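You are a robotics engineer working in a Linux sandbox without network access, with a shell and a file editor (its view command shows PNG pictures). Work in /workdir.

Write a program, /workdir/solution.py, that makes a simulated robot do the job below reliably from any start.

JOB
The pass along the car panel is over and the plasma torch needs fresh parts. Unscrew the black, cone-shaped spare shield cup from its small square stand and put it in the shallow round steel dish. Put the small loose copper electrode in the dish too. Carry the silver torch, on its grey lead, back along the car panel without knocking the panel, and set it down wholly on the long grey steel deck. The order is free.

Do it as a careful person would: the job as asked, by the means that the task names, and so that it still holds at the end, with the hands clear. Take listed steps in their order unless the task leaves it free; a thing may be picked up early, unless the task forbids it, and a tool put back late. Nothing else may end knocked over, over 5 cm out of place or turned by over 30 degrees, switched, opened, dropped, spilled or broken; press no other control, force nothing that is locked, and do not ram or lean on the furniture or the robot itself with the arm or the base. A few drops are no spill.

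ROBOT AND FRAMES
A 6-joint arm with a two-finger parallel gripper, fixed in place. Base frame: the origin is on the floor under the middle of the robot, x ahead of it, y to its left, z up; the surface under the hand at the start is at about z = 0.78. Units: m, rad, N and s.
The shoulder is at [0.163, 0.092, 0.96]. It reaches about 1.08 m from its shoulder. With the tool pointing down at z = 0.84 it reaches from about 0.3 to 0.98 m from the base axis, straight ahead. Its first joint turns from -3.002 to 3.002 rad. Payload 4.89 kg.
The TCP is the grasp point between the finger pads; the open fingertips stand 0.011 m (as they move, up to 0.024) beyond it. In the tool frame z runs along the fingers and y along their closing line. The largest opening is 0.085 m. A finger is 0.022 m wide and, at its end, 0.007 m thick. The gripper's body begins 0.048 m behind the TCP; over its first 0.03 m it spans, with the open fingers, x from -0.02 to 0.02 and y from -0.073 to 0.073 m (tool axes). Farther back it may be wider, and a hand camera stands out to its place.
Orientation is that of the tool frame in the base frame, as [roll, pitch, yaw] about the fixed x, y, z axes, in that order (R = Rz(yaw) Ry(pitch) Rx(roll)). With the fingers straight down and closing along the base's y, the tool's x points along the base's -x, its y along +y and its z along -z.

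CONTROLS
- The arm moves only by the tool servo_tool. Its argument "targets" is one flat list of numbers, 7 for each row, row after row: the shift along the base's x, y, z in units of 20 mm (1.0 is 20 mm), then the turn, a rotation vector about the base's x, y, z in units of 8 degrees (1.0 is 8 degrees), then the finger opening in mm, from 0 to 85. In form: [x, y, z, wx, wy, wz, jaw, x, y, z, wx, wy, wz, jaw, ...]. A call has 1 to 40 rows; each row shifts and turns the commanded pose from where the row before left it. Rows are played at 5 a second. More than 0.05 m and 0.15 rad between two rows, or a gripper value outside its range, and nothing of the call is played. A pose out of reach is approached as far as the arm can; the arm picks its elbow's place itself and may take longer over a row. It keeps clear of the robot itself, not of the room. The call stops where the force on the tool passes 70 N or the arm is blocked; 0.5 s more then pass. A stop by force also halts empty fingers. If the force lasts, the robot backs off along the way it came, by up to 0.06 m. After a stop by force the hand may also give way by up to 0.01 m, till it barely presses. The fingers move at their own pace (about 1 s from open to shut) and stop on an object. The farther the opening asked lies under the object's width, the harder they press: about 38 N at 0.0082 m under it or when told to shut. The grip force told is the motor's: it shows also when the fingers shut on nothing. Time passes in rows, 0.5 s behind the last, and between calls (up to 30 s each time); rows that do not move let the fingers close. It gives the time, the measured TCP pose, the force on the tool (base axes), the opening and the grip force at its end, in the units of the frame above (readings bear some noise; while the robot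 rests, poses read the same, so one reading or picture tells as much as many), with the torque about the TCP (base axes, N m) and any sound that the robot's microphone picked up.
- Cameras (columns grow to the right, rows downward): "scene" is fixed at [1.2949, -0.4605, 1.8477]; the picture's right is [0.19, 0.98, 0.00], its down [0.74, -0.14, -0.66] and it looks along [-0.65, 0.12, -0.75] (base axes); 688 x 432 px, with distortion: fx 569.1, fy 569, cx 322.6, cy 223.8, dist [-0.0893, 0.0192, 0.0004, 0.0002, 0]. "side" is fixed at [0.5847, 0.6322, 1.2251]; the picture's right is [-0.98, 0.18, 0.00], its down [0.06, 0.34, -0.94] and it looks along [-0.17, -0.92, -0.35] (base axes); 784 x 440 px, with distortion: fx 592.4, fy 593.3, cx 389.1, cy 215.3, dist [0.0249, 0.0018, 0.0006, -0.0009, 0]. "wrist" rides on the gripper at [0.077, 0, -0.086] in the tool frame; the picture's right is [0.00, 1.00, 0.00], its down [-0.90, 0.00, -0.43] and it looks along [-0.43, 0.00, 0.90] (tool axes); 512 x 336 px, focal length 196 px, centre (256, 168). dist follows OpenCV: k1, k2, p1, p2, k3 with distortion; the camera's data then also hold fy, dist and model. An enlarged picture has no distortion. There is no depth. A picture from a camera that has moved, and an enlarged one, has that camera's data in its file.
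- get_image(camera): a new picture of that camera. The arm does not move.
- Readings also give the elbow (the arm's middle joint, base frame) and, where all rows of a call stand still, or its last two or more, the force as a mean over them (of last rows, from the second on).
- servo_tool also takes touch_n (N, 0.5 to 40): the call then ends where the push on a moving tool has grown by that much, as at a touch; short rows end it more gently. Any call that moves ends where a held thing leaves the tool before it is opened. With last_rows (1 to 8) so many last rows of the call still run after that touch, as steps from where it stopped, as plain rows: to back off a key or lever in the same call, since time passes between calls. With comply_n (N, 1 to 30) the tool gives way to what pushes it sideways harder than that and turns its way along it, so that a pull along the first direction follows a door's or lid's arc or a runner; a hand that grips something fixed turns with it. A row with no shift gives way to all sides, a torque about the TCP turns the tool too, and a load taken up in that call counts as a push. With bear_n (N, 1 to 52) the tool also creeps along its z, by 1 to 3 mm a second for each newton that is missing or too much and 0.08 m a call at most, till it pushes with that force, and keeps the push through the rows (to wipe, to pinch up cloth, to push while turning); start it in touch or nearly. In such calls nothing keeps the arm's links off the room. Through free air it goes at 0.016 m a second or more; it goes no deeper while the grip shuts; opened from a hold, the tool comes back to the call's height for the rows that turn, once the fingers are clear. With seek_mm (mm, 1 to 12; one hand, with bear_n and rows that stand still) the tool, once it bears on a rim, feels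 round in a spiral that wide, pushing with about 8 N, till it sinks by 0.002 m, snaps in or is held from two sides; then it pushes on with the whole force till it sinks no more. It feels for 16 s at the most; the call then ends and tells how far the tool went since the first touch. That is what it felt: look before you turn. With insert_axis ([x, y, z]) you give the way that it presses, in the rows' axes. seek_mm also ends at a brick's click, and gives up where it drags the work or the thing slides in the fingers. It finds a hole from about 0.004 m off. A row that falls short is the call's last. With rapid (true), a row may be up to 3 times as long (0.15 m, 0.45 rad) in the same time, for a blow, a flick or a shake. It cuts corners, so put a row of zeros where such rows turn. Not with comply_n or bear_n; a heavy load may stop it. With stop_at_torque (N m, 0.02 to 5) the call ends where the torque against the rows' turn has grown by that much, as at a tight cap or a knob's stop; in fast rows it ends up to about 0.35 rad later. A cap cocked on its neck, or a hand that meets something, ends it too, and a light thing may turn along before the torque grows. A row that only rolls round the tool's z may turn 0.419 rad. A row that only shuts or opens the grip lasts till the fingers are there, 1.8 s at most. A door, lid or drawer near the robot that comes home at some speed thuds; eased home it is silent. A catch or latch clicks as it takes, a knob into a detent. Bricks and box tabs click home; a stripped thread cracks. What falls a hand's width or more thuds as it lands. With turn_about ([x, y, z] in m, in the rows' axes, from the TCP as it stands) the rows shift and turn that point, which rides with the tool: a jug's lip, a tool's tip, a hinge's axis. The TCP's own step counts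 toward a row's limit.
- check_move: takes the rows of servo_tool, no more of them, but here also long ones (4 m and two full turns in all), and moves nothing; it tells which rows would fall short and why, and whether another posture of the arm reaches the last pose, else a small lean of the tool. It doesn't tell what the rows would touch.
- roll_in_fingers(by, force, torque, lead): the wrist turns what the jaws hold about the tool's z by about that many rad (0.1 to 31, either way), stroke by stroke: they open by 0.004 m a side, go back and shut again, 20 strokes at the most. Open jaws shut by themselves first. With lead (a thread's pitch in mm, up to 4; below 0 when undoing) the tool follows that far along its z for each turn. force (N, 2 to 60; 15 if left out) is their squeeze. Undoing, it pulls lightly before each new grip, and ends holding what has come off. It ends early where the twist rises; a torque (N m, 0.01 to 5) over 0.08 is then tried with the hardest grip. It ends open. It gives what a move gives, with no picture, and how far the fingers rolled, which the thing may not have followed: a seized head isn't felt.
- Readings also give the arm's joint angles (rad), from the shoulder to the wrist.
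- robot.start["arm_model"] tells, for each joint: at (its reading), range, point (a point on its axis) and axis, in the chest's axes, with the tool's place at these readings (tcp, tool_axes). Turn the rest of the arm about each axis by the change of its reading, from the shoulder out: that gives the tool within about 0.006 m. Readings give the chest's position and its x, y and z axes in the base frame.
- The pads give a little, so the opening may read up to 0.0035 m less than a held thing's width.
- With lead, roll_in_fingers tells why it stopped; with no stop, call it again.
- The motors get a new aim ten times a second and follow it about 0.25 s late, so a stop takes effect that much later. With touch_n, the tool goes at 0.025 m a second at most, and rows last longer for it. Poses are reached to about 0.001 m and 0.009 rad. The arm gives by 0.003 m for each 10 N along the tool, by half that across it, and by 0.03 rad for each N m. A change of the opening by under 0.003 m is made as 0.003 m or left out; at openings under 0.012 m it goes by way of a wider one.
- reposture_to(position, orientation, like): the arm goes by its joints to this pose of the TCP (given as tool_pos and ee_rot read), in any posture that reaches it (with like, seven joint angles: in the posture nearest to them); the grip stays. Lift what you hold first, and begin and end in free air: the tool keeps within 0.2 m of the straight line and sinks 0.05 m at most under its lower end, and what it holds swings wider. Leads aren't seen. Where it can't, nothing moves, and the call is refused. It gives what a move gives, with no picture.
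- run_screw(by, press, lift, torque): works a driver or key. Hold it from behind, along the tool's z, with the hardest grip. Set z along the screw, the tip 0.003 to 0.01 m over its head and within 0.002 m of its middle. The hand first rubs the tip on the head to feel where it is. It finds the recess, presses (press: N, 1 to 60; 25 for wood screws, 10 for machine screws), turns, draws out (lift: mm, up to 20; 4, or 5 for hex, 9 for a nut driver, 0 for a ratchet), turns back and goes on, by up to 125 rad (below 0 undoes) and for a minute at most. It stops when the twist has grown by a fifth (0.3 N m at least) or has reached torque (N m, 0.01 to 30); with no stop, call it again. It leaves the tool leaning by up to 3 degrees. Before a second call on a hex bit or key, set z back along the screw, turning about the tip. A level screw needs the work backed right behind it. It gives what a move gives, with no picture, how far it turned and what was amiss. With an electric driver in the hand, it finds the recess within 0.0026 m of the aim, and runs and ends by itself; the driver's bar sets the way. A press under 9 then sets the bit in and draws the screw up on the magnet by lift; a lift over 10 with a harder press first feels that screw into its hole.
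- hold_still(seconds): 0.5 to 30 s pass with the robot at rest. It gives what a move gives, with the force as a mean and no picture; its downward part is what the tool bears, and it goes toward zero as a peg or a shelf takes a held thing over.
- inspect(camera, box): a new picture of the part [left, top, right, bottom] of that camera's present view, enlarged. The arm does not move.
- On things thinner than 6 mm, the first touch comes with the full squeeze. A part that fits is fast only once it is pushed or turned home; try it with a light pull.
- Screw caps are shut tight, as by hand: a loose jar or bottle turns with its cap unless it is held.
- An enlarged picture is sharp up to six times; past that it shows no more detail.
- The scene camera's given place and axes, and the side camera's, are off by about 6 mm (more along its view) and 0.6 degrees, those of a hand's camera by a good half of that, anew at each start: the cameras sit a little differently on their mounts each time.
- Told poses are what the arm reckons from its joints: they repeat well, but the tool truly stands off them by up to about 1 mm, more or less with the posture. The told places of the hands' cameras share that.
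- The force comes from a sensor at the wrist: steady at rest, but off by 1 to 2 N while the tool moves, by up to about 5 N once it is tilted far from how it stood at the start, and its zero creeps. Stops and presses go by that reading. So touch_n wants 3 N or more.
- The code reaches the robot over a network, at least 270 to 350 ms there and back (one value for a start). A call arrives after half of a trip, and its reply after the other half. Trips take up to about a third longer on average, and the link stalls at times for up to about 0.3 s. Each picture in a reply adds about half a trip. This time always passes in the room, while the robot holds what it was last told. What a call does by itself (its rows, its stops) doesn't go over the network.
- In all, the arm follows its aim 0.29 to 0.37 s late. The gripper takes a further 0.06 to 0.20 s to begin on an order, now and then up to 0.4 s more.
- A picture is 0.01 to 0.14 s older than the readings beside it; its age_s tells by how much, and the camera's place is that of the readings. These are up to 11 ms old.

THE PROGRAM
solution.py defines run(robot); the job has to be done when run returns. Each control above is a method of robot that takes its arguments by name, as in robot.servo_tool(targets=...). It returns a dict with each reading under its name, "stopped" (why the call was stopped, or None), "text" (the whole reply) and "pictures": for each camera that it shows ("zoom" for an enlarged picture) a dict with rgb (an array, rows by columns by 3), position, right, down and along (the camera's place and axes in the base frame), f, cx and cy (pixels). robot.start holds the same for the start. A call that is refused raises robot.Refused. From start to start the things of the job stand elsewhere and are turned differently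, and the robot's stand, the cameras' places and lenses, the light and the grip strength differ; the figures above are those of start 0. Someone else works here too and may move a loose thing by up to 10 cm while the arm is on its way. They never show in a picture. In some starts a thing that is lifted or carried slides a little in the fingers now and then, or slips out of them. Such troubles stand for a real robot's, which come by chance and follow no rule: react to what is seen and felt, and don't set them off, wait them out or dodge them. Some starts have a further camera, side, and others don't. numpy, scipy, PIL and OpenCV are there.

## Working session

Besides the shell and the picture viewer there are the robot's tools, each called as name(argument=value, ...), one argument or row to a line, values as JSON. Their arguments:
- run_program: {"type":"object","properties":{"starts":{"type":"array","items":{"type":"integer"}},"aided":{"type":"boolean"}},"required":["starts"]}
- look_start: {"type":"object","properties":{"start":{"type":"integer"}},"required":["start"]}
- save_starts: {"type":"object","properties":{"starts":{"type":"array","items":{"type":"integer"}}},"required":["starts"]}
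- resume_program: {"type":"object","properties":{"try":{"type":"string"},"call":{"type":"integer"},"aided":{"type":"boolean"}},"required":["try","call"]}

Start 0 reads:
time: 0.0
tool_pos: [0.5155, -0.309, 1.0822]
ee_rot: [-3.142, 0.0, 3.142]
ft_force: [0.0, 0.0, 0.0]
ft_torque: [0.0, 0.0, 0.0]
finger_gap: 0.085
grip_force: 0.0
joint angles: [-0.841, 0.108, 0.0, 1.611, 1.719, 1.571, -0.841]
elbow: [0.0959, -0.03, 1.3818]
chest position: [0.0, 0.0, 0.9599]
chest axes: [[1.0, 0.0, 0.0], [0.0, 1.0, 0.0], [0.0, 0.0, 1.0]]
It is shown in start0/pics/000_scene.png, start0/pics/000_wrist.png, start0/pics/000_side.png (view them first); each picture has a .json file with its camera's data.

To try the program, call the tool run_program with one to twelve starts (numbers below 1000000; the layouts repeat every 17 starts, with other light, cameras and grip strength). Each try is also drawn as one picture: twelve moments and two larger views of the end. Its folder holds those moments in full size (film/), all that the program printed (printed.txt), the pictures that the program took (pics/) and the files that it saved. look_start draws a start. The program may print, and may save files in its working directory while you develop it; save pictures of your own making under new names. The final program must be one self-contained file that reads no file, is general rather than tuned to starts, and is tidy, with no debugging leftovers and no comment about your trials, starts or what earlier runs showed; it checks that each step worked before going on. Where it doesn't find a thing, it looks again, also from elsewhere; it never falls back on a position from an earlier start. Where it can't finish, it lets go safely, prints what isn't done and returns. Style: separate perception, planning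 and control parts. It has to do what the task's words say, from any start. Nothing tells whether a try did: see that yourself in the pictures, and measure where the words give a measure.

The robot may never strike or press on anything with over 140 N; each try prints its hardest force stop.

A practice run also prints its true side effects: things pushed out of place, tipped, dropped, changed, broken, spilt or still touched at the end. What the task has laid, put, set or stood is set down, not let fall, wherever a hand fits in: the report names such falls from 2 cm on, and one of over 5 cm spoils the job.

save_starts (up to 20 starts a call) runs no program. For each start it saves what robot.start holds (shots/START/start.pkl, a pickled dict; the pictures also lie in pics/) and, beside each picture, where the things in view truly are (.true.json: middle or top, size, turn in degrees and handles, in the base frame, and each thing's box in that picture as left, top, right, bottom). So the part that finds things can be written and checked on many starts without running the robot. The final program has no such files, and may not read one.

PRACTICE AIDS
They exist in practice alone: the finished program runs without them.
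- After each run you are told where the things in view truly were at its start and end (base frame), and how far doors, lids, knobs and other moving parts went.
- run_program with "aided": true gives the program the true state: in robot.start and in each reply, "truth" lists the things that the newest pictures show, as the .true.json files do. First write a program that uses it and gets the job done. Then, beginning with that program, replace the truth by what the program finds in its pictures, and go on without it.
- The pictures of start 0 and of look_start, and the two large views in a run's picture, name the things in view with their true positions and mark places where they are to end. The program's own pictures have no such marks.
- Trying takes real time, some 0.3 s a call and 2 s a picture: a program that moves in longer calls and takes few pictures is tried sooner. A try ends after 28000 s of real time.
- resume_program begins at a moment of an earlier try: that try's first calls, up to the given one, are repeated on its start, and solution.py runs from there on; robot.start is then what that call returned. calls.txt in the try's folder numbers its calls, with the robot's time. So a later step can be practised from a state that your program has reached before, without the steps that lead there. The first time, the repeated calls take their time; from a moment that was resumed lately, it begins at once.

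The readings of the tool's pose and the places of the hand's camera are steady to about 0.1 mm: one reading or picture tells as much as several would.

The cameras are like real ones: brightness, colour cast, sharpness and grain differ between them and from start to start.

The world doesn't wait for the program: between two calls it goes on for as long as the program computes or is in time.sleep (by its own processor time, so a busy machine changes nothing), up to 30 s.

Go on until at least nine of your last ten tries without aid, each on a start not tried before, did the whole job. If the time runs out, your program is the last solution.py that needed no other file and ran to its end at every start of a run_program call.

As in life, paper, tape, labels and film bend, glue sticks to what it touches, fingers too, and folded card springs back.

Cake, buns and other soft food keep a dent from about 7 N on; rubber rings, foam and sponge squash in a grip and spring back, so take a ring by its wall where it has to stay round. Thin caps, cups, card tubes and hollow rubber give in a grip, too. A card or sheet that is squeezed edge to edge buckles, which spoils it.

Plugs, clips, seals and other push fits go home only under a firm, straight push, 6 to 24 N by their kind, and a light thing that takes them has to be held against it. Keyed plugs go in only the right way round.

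```bash
cd /workdir; ls -laR . | head -50; cat start0/pics/*.json; nproc; free -g; python3 -c "import cv2, scipy, numpy; print(cv2.__version__, scipy.__version__, numpy.__version__)"
```

```text
.:
total 16
drwxr-xr-x  4 agent agent 4096 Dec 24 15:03 .
drwxr-xr-x 22 root  root  4096 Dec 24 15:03 ..
drwxr-xr-x  2 agent agent 4096 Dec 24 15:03 pics
drwxr-xr-x  3 agent agent 4096 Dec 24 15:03 start0

./pics:
total 8
drwxr-xr-x 2 agent agent 4096 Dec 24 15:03 .
drwxr-xr-x 4 agent agent 4096 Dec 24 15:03 ..

./start0:
total 12
drwxr-xr-x 3 agent agent 4096 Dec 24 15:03 .
drwxr-xr-x 4 agent agent 4096 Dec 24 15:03 ..
drwxr-xr-x 2 agent agent 4096 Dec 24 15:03 pics

./start0/pics:
total 1288
drwxr-xr-x 2 agent agent   4096 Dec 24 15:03 .
drwxr-xr-x 3 agent agent   4096 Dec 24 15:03 ..
-rw-r--r-- 1 agent agent    275 Jan  1  1970 000_scene.json
-rw-r--r-- 1 agent agent 480487 Jan  1  1970 000_scene.png
-rw-r--r-- 1 agent agent    273 Jan  1  1970 000_side.json
-rw-r--r-- 1 agent agent 549437 Jan  1  1970 000_side.png
-rw-r--r-- 1 agent agent    196 Jan  1  1970 000_wrist.json
-rw-r--r-- 1 agent agent 260786 Jan  1  1970 000_wrist.png
{"position": [1.2949, -0.4605, 1.8477], "right": [0.1852, 0.9827, 0.0], "down": [0.7357, -0.1387, -0.663], "along": [-0.6515, 0.1228, -0.7486], "f": 569.1, "cx": 322.6, "cy": 223.8, "fy": 569.0, "dist": [-0.0893, 0.0192, 0.0004, 0.0002, 0], "model": "radial", "age_s": 0.115}{"position": [0.5847, 0.6322, 1.2251], "right": [-0.9838, 0.179, 0.0], "down": [0.0624, 0.3432, -0.9372], "along": [-0.1678, -0.922, -0.3488], "f": 592.4, "cx": 389.1, "cy": 215.3, "fy": 593.3, "dist": [0.0249, 0.0018, 0.0006, -0.0009, 0], "model": "radial", "age_s": 0.13}{"position": [0.4391, -0.3088, 1.1674], "right": [0.0001, 1.0, 0.0006], "down": [0.9023, -0.0003, 0.4312], "along":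 [0.4312, 0.0005, -0.9023], "f": 195.8, "cx": 256.0, "cy": 168.0, "age_s": 0.126}2
               total        used        free      shared  buff/cache   available
Mem:               3           0           3           0           0           3
Swap:              0           0           0
4.12.0 1.16.1 2.3.5
```

View /workdir/start0/pics/000_scene.png

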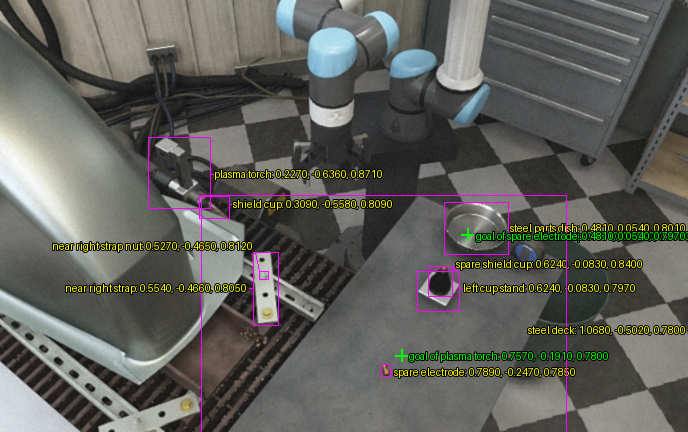

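View /workdir/start0/pics/000_wrist.png

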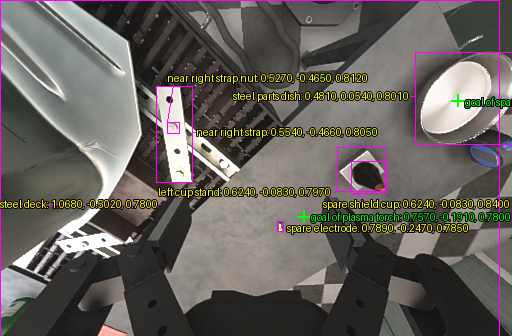

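View /workdir/start0/pics/000_side.png

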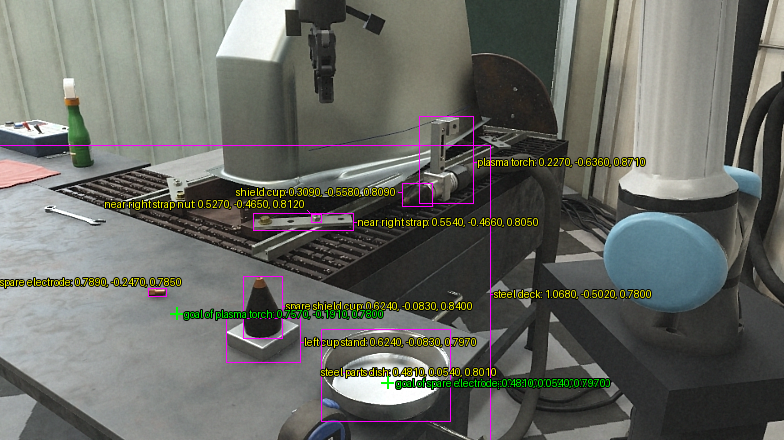

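save_starts(
  starts=[0,1,2,3,4,5,6,7,8,9,10,11,12,13,14,15,16],
)

```text
shots/0: start.pkl, pics/000_scene.true.json, pics/000_wrist.true.json, pics/000_side.true.json
shots/1: start.pkl, pics/000_scene.true.json, pics/000_wrist.true.json, pics/000_side.true.json
shots/2: start.pkl, pics/000_scene.true.json, pics/000_wrist.true.json, pics/000_side.true.json
shots/3: start.pkl, pics/000_scene.true.json, pics/000_wrist.true.json, pics/000_side.true.json
shots/4: start.pkl, pics/000_scene.true.json, pics/000_wrist.true.json, pics/000_side.true.json
shots/5: start.pkl, pics/000_scene.true.json, pics/000_wrist.true.json, pics/000_side.true.json
shots/6: start.pkl, pics/000_scene.true.json, pics/000_wrist.true.json, pics/000_side.true.json
shots/7: start.pkl, pics/000_scene.true.json, pics/000_wrist.true.json, pics/000_side.true.json
shots/8: start.pkl, pics/000_scene.true.json, pics/000_wrist.true.json, pics/000_side.true.json
shots/9: start.pkl, pics/000_scene.true.json, pics/000_wrist.true.json, pics/000_side.true.json
shots/10: start.pkl, pics/000_scene.true.json, pics/000_wrist.true.json, pics/000_side.true.json
shots/11: start.pkl, pics/000_scene.true.json, pics/000_wrist.true.json, pics/000_side.true.json
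shots/12: start.pkl, pics/000_scene.true.json, pics/000_wrist.true.json, pics/000_side.true.json
shots/13: start.pkl, pics/000_scene.true.json, pics/000_wrist.true.json, pics/000_side.true.json
shots/14: start.pkl, pics/000_scene.true.json, pics/000_wrist.true.json, pics/000_side.true.json
shots/15: start.pkl, pics/000_scene.true.json, pics/000_wrist.true.json, pics/000_side.true.json
shots/16: start.pkl, pics/000_scene.true.json, pics/000_wrist.true.json, pics/000_side.true.json
```

```bash
cd /workdir; ls shots/0/pics; for f in shots/0/pics/*.true.json; do echo $f; cat $f; echo; done; python3 -c "
import pickle,numpy as np
s=pickle.load(open('shots/0/start.pkl','rb'))
for k,v in s.items():
    if k=='pictures':
        for c,p in v.items(): print(c,{a:(b if a!='rgb' else b.shape) for a,b in p.items()})
    else: print(k,repr(v))
"
```

```text
000_scene.json
000_scene.png
000_scene.true.json
000_side.json
000_side.png
000_side.true.json
000_wrist.json
000_wrist.png
000_wrist.true.json
shots/0/pics/000_scene.true.json
{"time_s": 0.0, "things": [{"name": "left cup stand", "centre": [0.624, -0.083, 0.797], "size": [0.07, 0.07, 0.034], "yaw": 135.0, "tilt": 0, "foot_top_z": [0.78, 0.814], "box": [417, 271, 459, 311]}, {"name": "spare shield cup", "centre": [0.624, -0.083, 0.84], "size": [0.05, 0.049, 0.074], "yaw": 135.0, "tilt": 0, "foot_top_z": [0.802, 0.877], "box": [428, 266, 452, 296]}, {"name": "steel parts dish", "centre": [0.481, 0.054, 0.801], "size": [0.15, 0.146, 0.042], "yaw": -135.0, "tilt": 0, "foot_top_z": [0.78, 0.822], "box": [444, 202, 508, 254]}, {"name": "spare electrode", "centre": [0.789, -0.247, 0.785], "size": [0.013, 0.024, 0.011], "yaw": -92.0, "tilt": 2, "foot_top_z": [0.779, 0.791], "box": [381, 364, 390, 376]}, {"name": "plasma torch", "centre":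 [0.227, -0.636, 0.871], "size": [0.059, 0.182, 0.222], "yaw": 133.0, "tilt": 90, "foot_top_z": [0.78, 0.962], "box": [148, 137, 210, 208]}, {"name": "steel deck", "top": [1.068, -0.502, 0.78], "size": [1.7, 0.38], "yaw": 135.0, "box": [201, 195, 566, 464]}, {"name": "near right strap nut", "centre": [0.527, -0.465, 0.812], "size": [0.02, 0.017, 0.008], "yaw": 135.0, "tilt": 0, "foot_top_z": [0.807, 0.816], "box": [259, 271, 268, 279]}, {"name": "near right strap", "centre": [0.554, -0.466, 0.805], "handles": [[0.472, -0.463, 0.804]], "moves": "turns", "axis": [0.0, 0.0, 1.0], "pivot": [0.527, -0.465, 0.801], "now": -0.0, "shut_open": [0.0, 50.0], "box": [253, 252, 278, 325]}, {"name": "shield cup", "centre": [0.309, -0.558, 0.809], "size": [0.05, 0.049, 0.074], "yaw": 133.0, "tilt": 90, "foot_top_z": [0.785, 0.833], "box": [199, 196, 229, 218]}]}
shots/0/pics/000_side.true.json
{"time_s": 0.0, "things": [{"name": "left cup stand", "centre": [0.624, -0.083, 0.797], "size": [0.07, 0.07, 0.034], "yaw": 135.0, "tilt": 0, "foot_top_z": [0.78, 0.814], "box": [226, 318, 300, 362]}, {"name": "spare shield cup", "centre": [0.624, -0.083, 0.84], "size": [0.05, 0.049, 0.074], "yaw": 135.0, "tilt": 0, "foot_top_z": [0.802, 0.877], "box": [243, 276, 282, 338]}, {"name": "steel parts dish", "centre": [0.481, 0.054, 0.801], "size": [0.15, 0.146, 0.042], "yaw": -135.0, "tilt": 0, "foot_top_z": [0.78, 0.822], "box": [321, 329, 450, 421]}, {"name": "spare electrode", "centre": [0.789, -0.247, 0.785], "size": [0.013, 0.024, 0.011], "yaw": -92.0, "tilt": 2, "foot_top_z": [0.779, 0.791], "box": [148, 288, 166, 296]}, {"name": "plasma torch", "centre": [0.227, -0.636, 0.871], "size": [0.059, 0.182, 0.222], "yaw": 133.0, "tilt": 90, "foot_top_z": [0.78, 0.962], "box": [419, 116, 473, 203]}, {"name":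 "steel deck", "top": [1.068, -0.502, 0.78], "size": [1.7, 0.38], "yaw": 135.0, "box": [-14, 145, 490, 444]}, {"name": "near right strap nut", "centre": [0.527, -0.465, 0.812], "size": [0.02, 0.017, 0.008], "yaw": 135.0, "tilt": 0, "foot_top_z": [0.807, 0.816], "box": [311, 214, 321, 222]}, {"name": "near right strap", "centre": [0.554, -0.466, 0.805], "handles": [[0.472, -0.463, 0.804]], "moves": "turns", "axis": [0.0, 0.0, 1.0], "pivot": [0.527, -0.465, 0.801], "now": -0.0, "shut_open": [0.0, 50.0], "box": [253, 213, 353, 230]}, {"name": "shield cup", "centre": [0.309, -0.558, 0.809], "size": [0.05, 0.049, 0.074], "yaw": 133.0, "tilt": 90, "foot_top_z": [0.785, 0.833], "box": [402, 183, 432, 206]}]}
shots/0/pics/000_wrist.true.json
{"time_s": 0.0, "things": [{"name": "left cup stand", "centre": [0.624, -0.083, 0.797], "size": [0.07, 0.07, 0.034], "yaw": 135.0, "tilt": 0, "foot_top_z": [0.78, 0.814], "box": [337, 147, 385, 191]}, {"name": "spare shield cup", "centre": [0.624, -0.083, 0.84], "size": [0.05, 0.049, 0.074], "yaw": 135.0, "tilt": 0, "foot_top_z": [0.802, 0.877], "box": [351, 161, 386, 193]}, {"name": "steel parts dish", "centre": [0.481, 0.054, 0.801], "size": [0.15, 0.146, 0.042], "yaw": -135.0, "tilt": 0, "foot_top_z": [0.78, 0.822], "box": [415, 52, 512, 144]}, {"name": "spare electrode", "centre": [0.789, -0.247, 0.785], "size": [0.013, 0.024, 0.011], "yaw": -92.0, "tilt": 2, "foot_top_z": [0.779, 0.791], "box": [277, 221, 283, 231]}, {"name": "plasma torch", "centre": [0.227, -0.636, 0.871], "size": [0.059, 0.182, 0.222], "yaw": 133.0, "tilt": 90, "foot_top_z": [0.78, 0.962]}, {"name": "steel deck", "top": [1.068, -0.502, 0.78], "size": [1.7, 0.38], "yaw": 135.0, "box": [0, 0, 499, 336]}, {"name": "near right strap nut", "centre": [0.527, -0.465, 0.812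], "size": [0.02, 0.017, 0.008], "yaw": 135.0, "tilt": 0, "foot_top_z": [0.807, 0.816], "box": [167, 122, 179, 133]}, {"name": "near right strap", "centre": [0.554, -0.466, 0.805], "handles": [[0.472, -0.463, 0.804]], "moves": "turns", "axis": [0.0, 0.0, 1.0], "pivot": [0.527, -0.465, 0.801], "now": -0.0, "shut_open": [0.0, 50.0], "box": [156, 86, 192, 182]}, {"name": "shield cup", "centre": [0.309, -0.558, 0.809], "size": [0.05, 0.049, 0.074], "yaw": 133.0, "tilt": 90, "foot_top_z": [0.785, 0.833]}]}
stopped None
text 'time: 0.0\ntool_pos: [0.5155, -0.309, 1.0822]\nee_rot: [-3.142, 0.0, 3.142]\nft_force: [0.0, 0.0, 0.0]\nft_torque: [0.0, 0.0, 0.0]\nfinger_gap: 0.085\ngrip_force: 0.0\njoint angles: [-0.841, 0.108, 0.0, 1.611, 1.719, 1.571, -0.841]\nelbow: [0.0959, -0.03, 1.3818]\nchest position: [0.0, 0.0, 0.9599]\nchest axes: [[1.0, 0.0, 0.0], [0.0, 1.0, 0.0], [0.0, 0.0, 1.0]]'
time 0.0
tool_pos [0.5155, -0.309, 1.0822]
ee_rot [-3.142, 0.0, 3.142]
ft_force [0.0, 0.0, 0.0]
ft_torque [0.0, 0.0, 0.0]
finger_gap 0.085
grip_force 0.0
joint angles [-0.841, 0.108, 0.0, 1.611, 1.719, 1.571, -0.841]
elbow [0.0959, -0.03, 1.3818]
chest position [0.0, 0.0, 0.9599]
chest axes [[1.0, 0.0, 0.0], [0.0, 1.0, 0.0], [0.0, 0.0, 1.0]]
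scene {'position': array([ 1.2949, -0.4605,  1.8477]), 'right': array([0.1852, 0.9827, 0.    ]), 'down': array([ 0.7357, -0.1387, -0.663 ]), 'along': array([-0.6515,  0.1228, -0.7486]), 'f': 569.1, 'cx': 322.6, 'cy': 223.8, 'fy': 569.0, 'dist': array([-0.0893,  0.0192,  0.0004,  0.0002,  0.    ]), 'model': 'radial', 'age_s': 0.115, 'rgb': (432, 688, 3)}
wrist {'position': array([ 0.4391, -0.3088,  1.1674]), 'right': array([1.e-04, 1.e+00, 6.e-04]), 'down': array([ 9.023e-01, -3.000e-04,  4.312e-01]), 'along': array([ 4.312e-01,  5.000e-04, -9.023e-01]), 'f': 195.8, 'cx': 256.0, 'cy': 168.0, 'age_s': 0.126, 'rgb': (336, 512, 3)}
side {'position': array([0.5847, 0.6322, 1.2251]), 'right': array([-0.9838,  0.179 ,  0.    ]), 'down': array([ 0.0624,  0.3432, -0.9372]), 'along': array([-0.1678, -0.922 , -0.3488]), 'f': 592.4, 'cx': 389.1, 'cy': 215.3, 'fy': 593.3, 'dist': array([ 0.0249,  0.0018,  0.0006, -0.0009,  0.    ]), 'model': 'radial', 'age_s': 0.13, 'rgb': (440, 784, 3)}
arm_model {'at': [-0.84212, 0.10873, 0.0, 1.61059, 1.7195, 1.5708, -0.84177], 'range': [[-2.96706, 2.96706], [-1.65806, 1.95477], [0.0, 0.0], [0.03491, 2.86234], [-1.15192, 4.76475], [-2.96706, 2.96706], [-3.05433, 3.05433]], 'point': [[0.06, 0.0, 0.0], [0.163, 0.0919, 0.0], [0.163, 0.0919, 0.0], [0.096, -0.0298, 0.4225], [0.3541, -0.319, 0.3645], [0.4489, -0.2344, 0.3645], [0.5155, -0.309, 0.2645]], 'axis': [[0.0, 0.0, 1.0], [0.746, 0.6659, 0.0], [0.0, 0.0, 0.0], [0.746, 0.6659, 0.0], [-0.746, -0.6659, 0.0], [-0.6659, 0.746, -0.0001], [0.0001, -0.0001, -1.0]], 'slides': [False, False, False, False, False, False, False], 'tcp': [0.5155, -0.309, 0.1224], 'tool_axes': [[-1.0, 0.0002, -0.0001], [0.0002, 1.0, -0.0001], [0.0001, -0.0001, -1.0]]}
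```

```bash
cd /workdir; mkdir -p dev; cat > dev/summ.py <<'E'
import pickle,json,glob,numpy as np
for i in range(17):
    s=pickle.load(open(f'shots/{i}/start.pkl','rb'))
    print('==',i,s['tool_pos'],s['ee_rot'],list(s['pictures']), s['pictures']['scene']['position'], s['pictures']['scene']['rgb'].shape, s['pictures']['scene']['f'], s['pictures']['wrist']['rgb'].shape, s['pictures']['wrist']['f'],s['arm_model']['point'][0])
    T={}
    for f in glob.glob(f'shots/{i}/pics/*.true.json'):
        for t in json.load(open(f))['things']: T[t['name']]=t
    for n,t in sorted(T.items()):
        print('   ',n,t.get('centre',t.get('top')),t.get('size'),t.get('yaw'),t.get('tilt'),t.get('foot_top_z'))
E
python3 dev/summ.py
python3 -c "
from PIL import Image
for k,cam in enumerate(['scene','wrist']):
  for part in range(2):
    W=Image.new('RGB',(688*3,432*3))
    for j in range(9):
        i=part*9+j
        if i>16: break
        im=Image.open(f'shots/{i}/pics/000_{cam}.png'); W.paste(im,((j%3)*688,(j//3)*432))
    W.save(f'dev/m_{cam}{part}.png')
"
```

```text
== 0 [0.5155, -0.309, 1.0822] [-3.142, 0.0, 3.142] ['scene', 'wrist', 'side'] [ 1.2949 -0.4605  1.8477] (432, 688, 3) 569.1 (336, 512, 3) 195.8 [0.06, 0.0, 0.0]
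    left cup stand [0.624, -0.083, 0.797] [0.07, 0.07, 0.034] 135.0 0 [0.78, 0.814]
    near right strap [0.554, -0.466, 0.805] None None None None
    near right strap nut [0.527, -0.465, 0.812] [0.02, 0.017, 0.008] 135.0 0 [0.807, 0.816]
    plasma torch [0.227, -0.636, 0.871] [0.059, 0.182, 0.222] 133.0 90 [0.78, 0.962]
    shield cup [0.309, -0.558, 0.809] [0.05, 0.049, 0.074] 133.0 90 [0.785, 0.833]
    spare electrode [0.789, -0.247, 0.785] [0.013, 0.024, 0.011] -92.0 2 [0.779, 0.791]
    spare shield cup [0.624, -0.083, 0.84] [0.05, 0.049, 0.074] 135.0 0 [0.802, 0.877]
    steel deck [1.068, -0.502, 0.78] [1.7, 0.38] 135.0 None None
    steel parts dish [0.481, 0.054, 0.801] [0.15, 0.146, 0.042] -135.0 0 [0.78, 0.822]
== 1 [0.5783, 0.06, 1.1243] [-3.141, 0.0, 3.141] ['scene', 'wrist', 'side'] [0.4489 0.5879 1.4762] (432, 688, 3) 569.1 (336, 512, 3) 195.8 [0.06, 0.0, 0.0]
    left cup stand [0.668, -0.039, 0.797] [0.07, 0.07, 0.034] 135.0 0 [0.78, 0.814]
    plasma torch [0.262, -0.6, 0.871] [0.059, 0.182, 0.222] 133.0 90 [0.78, 0.962]
    spare electrode [0.83, -0.194, 0.785] [0.013, 0.024, 0.011] -134.0 2 [0.779, 0.791]
    spare shield cup [0.668, -0.039, 0.84] [0.05, 0.049, 0.074] 135.0 0 [0.802, 0.877]
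    steel deck [1.103, -0.467, 0.78] [1.7, 0.38] 135.0 None None
    steel parts dish [0.766, 0.053, 0.801] [0.15, 0.146, 0.042] -49.0 0 [0.78, 0.822]
    tape measure [0.615, 0.198, 0.813] [0.072, 0.032, 0.067] -145.0 1 [0.78, 0.847]
== 2 [0.3955, -0.487, 1.0666] [3.141, 0.0, -3.142] ['scene', 'wrist', 'side'] [ 0.7835 -0.72    1.7681] (432, 688, 3) 491.9 (336, 512, 3) 195.8 [0.06, 0.0, 0.0]
    left cup stand [0.608, -0.212, 0.797] [0.07, 0.07, 0.034] 135.0 0 [0.78, 0.814]
    near right strap [0.554, -0.466, 0.805] None None None None
    near right strap nut [0.527, -0.465, 0.812] [0.02, 0.017, 0.008] 135.0 0 [0.807, 0.816]
    plasma torch [0.227, -0.636, 0.871] [0.059, 0.182, 0.222] 133.0 90 [0.78, 0.962]
    shield cup [0.309, -0.558, 0.809] [0.05, 0.049, 0.074] 133.0 90 [0.785, 0.833]
    spare electrode [0.841, -0.084, 0.785] [0.013, 0.024, 0.011] -169.0 2 [0.779, 0.791]
    spare shield cup [0.608, -0.212, 0.84] [0.05, 0.049, 0.074] 135.0 0 [0.802, 0.877]
    steel deck [1.068, -0.502, 0.78] [1.7, 0.38] 135.0 None None
    steel parts dish [0.74, -0.008, 0.801] [0.15, 0.146, 0.042] 44.0 0 [0.78, 0.822]
== 3 [0.513, -0.226, 1.1593] [3.141, 0.0, -3.141] ['scene', 'wrist', 'side'] [ 1.2818 -0.1693  1.5412] (432, 688, 3) 477.8 (336, 512, 3) 195.8 [0.06, 0.0, 0.0]
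    left cup stand [0.607, -0.1, 0.797] [0.07, 0.07, 0.034] 135.0 0 [0.78, 0.814]
    near right strap [0.589, -0.43, 0.805] None None None None
    near right strap nut [0.562, -0.429, 0.812] [0.02, 0.017, 0.008] 135.0 0 [0.807, 0.816]
    plasma torch [0.262, -0.6, 0.871] [0.059, 0.182, 0.222] 133.0 90 [0.78, 0.962]
    spare electrode [0.772, -0.241, 0.785] [0.013, 0.024, 0.011] -31.0 2 [0.779, 0.791]
    spare shield cup [0.607, -0.1, 0.84] [0.05, 0.049, 0.074] 135.0 0 [0.802, 0.877]
    steel deck [1.103, -0.467, 0.78] [1.7, 0.38] 135.0 None None
    steel parts dish [0.798, 0.037, 0.801] [0.15, 0.146, 0.042] -40.0 0 [0.78, 0.822]
== 4 [0.4438, -0.354, 1.0727] [3.141, 0.0, 3.142] ['scene', 'wrist', 'side'] [ 0.9243 -0.6842  1.6871] (432, 688, 3) 491.8 (336, 512, 3) 195.8 [0.06, 0.0, 0.0]
    left cup stand [0.682, -0.095, 0.797] [0.07, 0.07, 0.034] 135.0 0 [0.78, 0.814]
    near right strap [0.589, -0.501, 0.805] None None None None
    near right strap nut [0.562, -0.5, 0.812] [0.02, 0.017, 0.008] 135.0 0 [0.807, 0.816]
    plasma torch [0.262, -0.671, 0.871] [0.059, 0.182, 0.222] 133.0 90 [0.78, 0.962]
    shield cup [0.344, -0.594, 0.809] [0.05, 0.049, 0.074] 133.0 90 [0.785, 0.833]
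    spare electrode [0.763, -0.059, 0.785] [0.013, 0.024, 0.011] 28.0 2 [0.779, 0.791]
    spare shield cup [0.682, -0.095, 0.84] [0.05, 0.049, 0.074] 135.0 0 [0.802, 0.877]
    steel deck [1.103, -0.537, 0.78] [1.7, 0.38] 135.0 None None
    steel parts dish [0.689, 0.067, 0.801] [0.15, 0.146, 0.042] 135.0 0 [0.78, 0.822]
== 5 [0.3996, 0.1831, 1.1433] [3.14, 0.002, -3.142] ['scene', 'wrist', 'side'] [ 0.0479 -1.0975  1.4541] (432, 688, 3) 518.8 (336, 512, 3) 195.8 [0.06, 0.0, 0.0]
    left cup stand [0.671, -0.204, 0.797] [0.07, 0.07, 0.034] 135.0 0 [0.78, 0.814]
    plasma torch [0.298, -0.636, 0.871] [0.059, 0.182, 0.222] 133.0 90 [0.78, 0.962]
    spare electrode [0.918, -0.239, 0.785] [0.013, 0.024, 0.011] 179.0 2 [0.779, 0.791]
    spare shield cup [0.671, -0.204, 0.84] [0.05, 0.049, 0.074] 135.0 0 [0.802, 0.877]
    steel deck [1.138, -0.502, 0.78] [1.7, 0.38] 135.0 None None
    steel parts dish [0.678, -0.042, 0.801] [0.15, 0.146, 0.042] 135.0 0 [0.78, 0.822]
    tape measure [0.618, 0.033, 0.813] [0.072, 0.032, 0.067] -145.0 1 [0.78, 0.847]
== 6 [0.565, 0.1481, 1.0733] [-3.142, 0.0, -3.141] ['scene', 'wrist', 'side'] [ 1.0428 -0.4877  1.6682] (432, 688, 3) 478.2 (336, 512, 3) 195.8 [0.06, 0.0, 0.0]
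    left cup stand [0.646, -0.132, 0.797] [0.07, 0.07, 0.034] 135.0 0 [0.78, 0.814]
    plasma torch [0.298, -0.636, 0.871] [0.059, 0.182, 0.222] 133.0 90 [0.78, 0.962]
    spare electrode [0.706, 0.174, 0.785] [0.013, 0.024, 0.011] 0.0 2 [0.779, 0.791]
    spare shield cup [0.646, -0.132, 0.84] [0.05, 0.049, 0.074] 135.0 0 [0.802, 0.877]
    steel deck [1.138, -0.502, 0.78] [1.7, 0.38] 135.0 None None
    steel parts dish [0.75, -0.026, 0.801] [0.15, 0.146, 0.042] -51.0 0 [0.78, 0.822]
    tape measure [0.592, 0.105, 0.813] [0.072, 0.032, 0.067] -145.0 1 [0.78, 0.847]
== 7 [0.56, -0.0256, 1.0979] [3.142, 0.0, -3.141] ['scene', 'wrist', 'side'] [ 1.1527 -0.4626  1.5741] (432, 688, 3) 537.8 (336, 512, 3) 195.8 [0.06, 0.0, 0.0]
    left cup stand [0.528, -0.18, 0.797] [0.07, 0.07, 0.034] 135.0 0 [0.78, 0.814]
    plasma torch [0.227, -0.636, 0.871] [0.059, 0.182, 0.222] 133.0 90 [0.78, 0.962]
    spare electrode [0.608, -0.149, 0.785] [0.013, 0.024, 0.011] 49.0 2 [0.779, 0.791]
    spare shield cup [0.528, -0.18, 0.84] [0.05, 0.049, 0.074] 135.0 0 [0.802, 0.877]
    steel parts dish [0.702, 0.053, 0.801] [0.15, 0.146, 0.042] 33.0 0 [0.78, 0.822]
    tape measure [0.474, 0.057, 0.813] [0.072, 0.032, 0.067] -145.0 1 [0.78, 0.847]
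== 8 [0.551, 0.1985, 1.1469] [-3.141, 0.0, -3.141] ['scene', 'wrist', 'side'] [ 1.1928 -0.3931  1.5145] (432, 688, 3) 511.3 (336, 512, 3) 195.8 [0.06, 0.0, 0.0]
    left cup stand [0.617, -0.221, 0.797] [0.07, 0.07, 0.034] 135.0 0 [0.78, 0.814]
    plasma torch [0.227, -0.636, 0.871] [0.059, 0.182, 0.222] 133.0 90 [0.78, 0.962]
    spare electrode [0.808, -0.137, 0.785] [0.013, 0.024, 0.011] 95.0 2 [0.779, 0.791]
    spare shield cup [0.617, -0.221, 0.84] [0.05, 0.049, 0.074] 135.0 0 [0.802, 0.877]
    steel deck [1.068, -0.502, 0.78] [1.7, 0.38] 135.0 None None
    steel parts dish [0.624, -0.058, 0.801] [0.15, 0.146, 0.042] 135.0 0 [0.78, 0.822]
    tape measure [0.563, 0.016, 0.813] [0.072, 0.032, 0.067] -145.0 1 [0.78, 0.847]
== 9 [0.2776, -0.4303, 1.1528] [-3.14, 0.0, -3.14] ['scene', 'wrist', 'side'] [ 0.5065 -0.8684  1.6954] (432, 688, 3) 480.3 (336, 512, 3) 195.8 [0.06, 0.0, 0.0]
    left cup stand [0.681, -0.144, 0.797] [0.07, 0.07, 0.034] 135.0 0 [0.78, 0.814]
    plasma torch [0.298, -0.565, 0.871] [0.059, 0.182, 0.222] 133.0 90 [0.78, 0.962]
    shield cup [0.379, -0.488, 0.809] [0.05, 0.049, 0.074] 133.0 90 [0.785, 0.833]
    spare electrode [0.879, 0.029, 0.785] [0.013, 0.024, 0.011] -160.0 2 [0.779, 0.791]
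    spare shield cup [0.681, -0.144, 0.84] [0.05, 0.049, 0.074] 135.0 0 [0.802, 0.877]
    steel deck [1.138, -0.431, 0.78] [1.7, 0.38] 135.0 None None
    steel parts dish [0.688, 0.019, 0.801] [0.15, 0.146, 0.042] 135.0 0 [0.78, 0.822]
== 10 [0.2699, -0.4498, 1.1411] [-3.14, 0.0, -3.142] ['scene', 'wrist', 'side'] [ 1.0465 -0.5128  1.6343] (432, 688, 3) 492.9 (336, 512, 3) 195.8 [0.06, 0.0, 0.0]
    left cup stand [0.574, -0.133, 0.797] [0.07, 0.07, 0.034] 135.0 0 [0.78, 0.814]
    near right strap [0.554, -0.466, 0.805] None None None None
    near right strap nut [0.527, -0.465, 0.812] [0.02, 0.017, 0.008] 135.0 0 [0.807, 0.816]
    plasma torch [0.227, -0.636, 0.871] [0.059, 0.182, 0.222] 133.0 90 [0.78, 0.962]
    shield cup [0.309, -0.558, 0.809] [0.05, 0.049, 0.074] 133.0 90 [0.785, 0.833]
    spare electrode [0.774, 0.048, 0.785] [0.013, 0.024, 0.011] 163.0 2 [0.779, 0.791]
    spare shield cup [0.574, -0.133, 0.84] [0.05, 0.049, 0.074] 135.0 0 [0.802, 0.877]
    steel deck [1.068, -0.502, 0.78] [1.7, 0.38] 135.0 None None
    steel parts dish [0.581, 0.03, 0.801] [0.15, 0.146, 0.042] 135.0 0 [0.78, 0.822]
== 11 [0.6152, 0.0844, 1.0604] [3.142, 0.0, 3.141] ['scene', 'wrist', 'side'] [ 1.4349 -0.3994  1.8874] (432, 688, 3) 569.1 (336, 512, 3) 195.8 [0.06, 0.0, 0.0]
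    left cup stand [0.747, -0.03, 0.797] [0.07, 0.07, 0.034] 135.0 0 [0.78, 0.814]
    plasma torch [0.333, -0.6, 0.871] [0.059, 0.182, 0.222] 133.0 90 [0.78, 0.962]
    spare electrode [0.873, -0.203, 0.785] [0.013, 0.024, 0.011] -98.0 2 [0.779, 0.791]
    spare shield cup [0.747, -0.03, 0.84] [0.05, 0.049, 0.074] 135.0 0 [0.802, 0.877]
    steel deck [1.174, -0.467, 0.78] [1.7, 0.38] 135.0 None None
    steel parts dish [0.754, 0.132, 0.801] [0.15, 0.146, 0.042] 135.0 0 [0.78, 0.822]
    tape measure [0.694, 0.207, 0.813] [0.072, 0.032, 0.067] -145.0 1 [0.78, 0.847]
== 12 [0.4425, -0.23, 1.1436] [-3.14, -0.002, -3.142] ['scene', 'wrist', 'side'] [ 1.1759 -0.2862  1.5264] (432, 688, 3) 528.4 (336, 512, 3) 195.8 [0.06, 0.0, 0.0]
    left cup stand [0.646, -0.179, 0.797] [0.07, 0.07, 0.034] 135.0 0 [0.78, 0.814]
    near right strap nut [0.598, -0.465, 0.812] [0.02, 0.017, 0.008] 135.0 0 [0.807, 0.816]
    plasma torch [0.298, -0.636, 0.871] [0.059, 0.182, 0.222] 133.0 90 [0.78, 0.962]
    spare electrode [0.782, -0.03, 0.785] [0.013, 0.024, 0.011] 95.0 2 [0.779, 0.791]
    spare shield cup [0.646, -0.179, 0.84] [0.05, 0.049, 0.074] 135.0 0 [0.802, 0.877]
    steel deck [1.138, -0.502, 0.78] [1.7, 0.38] 135.0 None None
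    steel parts dish [0.653, -0.016, 0.801] [0.15, 0.146, 0.042] 135.0 0 [0.78, 0.822]
== 13 [0.554, 0.2136, 1.0682] [-3.142, -0.002, 3.141] ['scene', 'wrist', 'side'] [ 0.8848 -0.7091  1.6793] (432, 688, 3) 494.9 (336, 512, 3) 195.8 [0.06, 0.0, 0.0]
    left cup stand [0.58, -0.184, 0.797] [0.07, 0.07, 0.034] 135.0 0 [0.78, 0.814]
    plasma torch [0.227, -0.636, 0.871] [0.059, 0.182, 0.222] 133.0 90 [0.78, 0.962]
    spare electrode [0.82, -0.109, 0.785] [0.013, 0.024, 0.011] 119.0 2 [0.779, 0.791]
    spare shield cup [0.58, -0.184, 0.84] [0.05, 0.049, 0.074] 135.0 0 [0.802, 0.877]
    steel deck [1.068, -0.502, 0.78] [1.7, 0.38] 135.0 None None
    steel parts dish [0.641, -0.02, 0.801] [0.15, 0.146, 0.042] 51.0 0 [0.78, 0.822]
    tape measure [0.527, 0.053, 0.813] [0.072, 0.032, 0.067] -145.0 1 [0.78, 0.847]
== 14 [0.5073, 0.2644, 1.0841] [-3.142, 0.001, -3.14] ['scene', 'wrist', 'side'] [0.8238 0.4975 1.6609] (432, 688, 3) 463.2 (336, 512, 3) 195.8 [0.06, 0.0, 0.0]
    left cup stand [0.71, 0.003, 0.797] [0.07, 0.07, 0.034] 135.0 0 [0.78, 0.814]
    plasma torch [0.298, -0.565, 0.871] [0.059, 0.182, 0.222] 133.0 90 [0.78, 0.962]
    spare electrode [0.935, 0.025, 0.785] [0.013, 0.024, 0.011] -11.0 2 [0.779, 0.791]
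    spare shield cup [0.71, 0.003, 0.84] [0.05, 0.049, 0.074] 135.0 0 [0.802, 0.877]
    steel deck [1.138, -0.431, 0.78] [1.7, 0.38] 135.0 None None
    steel parts dish [0.757, 0.149, 0.801] [0.15, 0.146, 0.042] -138.0 0 [0.78, 0.822]
    tape measure [0.657, 0.24, 0.813] [0.072, 0.032, 0.067] -145.0 1 [0.78, 0.847]
== 15 [0.5743, 0.2453, 1.1093] [3.141, 0.0, -3.141] ['scene', 'wrist', 'side'] [ 1.1075 -0.4953  1.6169] (432, 688, 3) 520.7 (336, 512, 3) 195.8 [0.06, 0.0, 0.0]
    left cup stand [0.689, -0.152, 0.797] [0.07, 0.07, 0.034] 135.0 0 [0.78, 0.814]
    plasma torch [0.333, -0.6, 0.871] [0.059, 0.182, 0.222] 133.0 90 [0.78, 0.962]
    spare electrode [0.842, -0.028, 0.785] [0.013, 0.024, 0.011] -104.0 2 [0.779, 0.791]
    spare shield cup [0.689, -0.152, 0.84] [0.05, 0.049, 0.074] 135.0 0 [0.802, 0.877]
    steel parts dish [0.697, 0.011, 0.801] [0.15, 0.146, 0.042] 135.0 0 [0.78, 0.822]
    tape measure [0.636, 0.085, 0.813] [0.072, 0.032, 0.067] -145.0 1 [0.78, 0.847]
== 16 [0.5299, -0.183, 1.1612] [3.142, 0.002, 3.14] ['scene', 'wrist', 'side'] [-0.239  -0.6248  1.5643] (432, 688, 3) 465.6 (336, 512, 3) 195.8 [0.06, 0.0, 0.0]
    left cup stand [0.648, -0.129, 0.797] [0.07, 0.07, 0.034] 135.0 0 [0.78, 0.814]
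    plasma torch [0.298, -0.636, 0.871] [0.059, 0.182, 0.222] 133.0 90 [0.78, 0.962]
    spare electrode [0.608, 0.02, 0.785] [0.013, 0.024, 0.011] 82.0 2 [0.779, 0.791]
    spare shield cup [0.648, -0.129, 0.84] [0.05, 0.049, 0.074] 135.0 0 [0.802, 0.877]
    steel deck [1.138, -0.502, 0.78] [1.7, 0.38] 135.0 None None
    steel parts dish [0.73, 0.071, 0.801] [0.15, 0.146, 0.042] -124.0 0 [0.78, 0.822]
```

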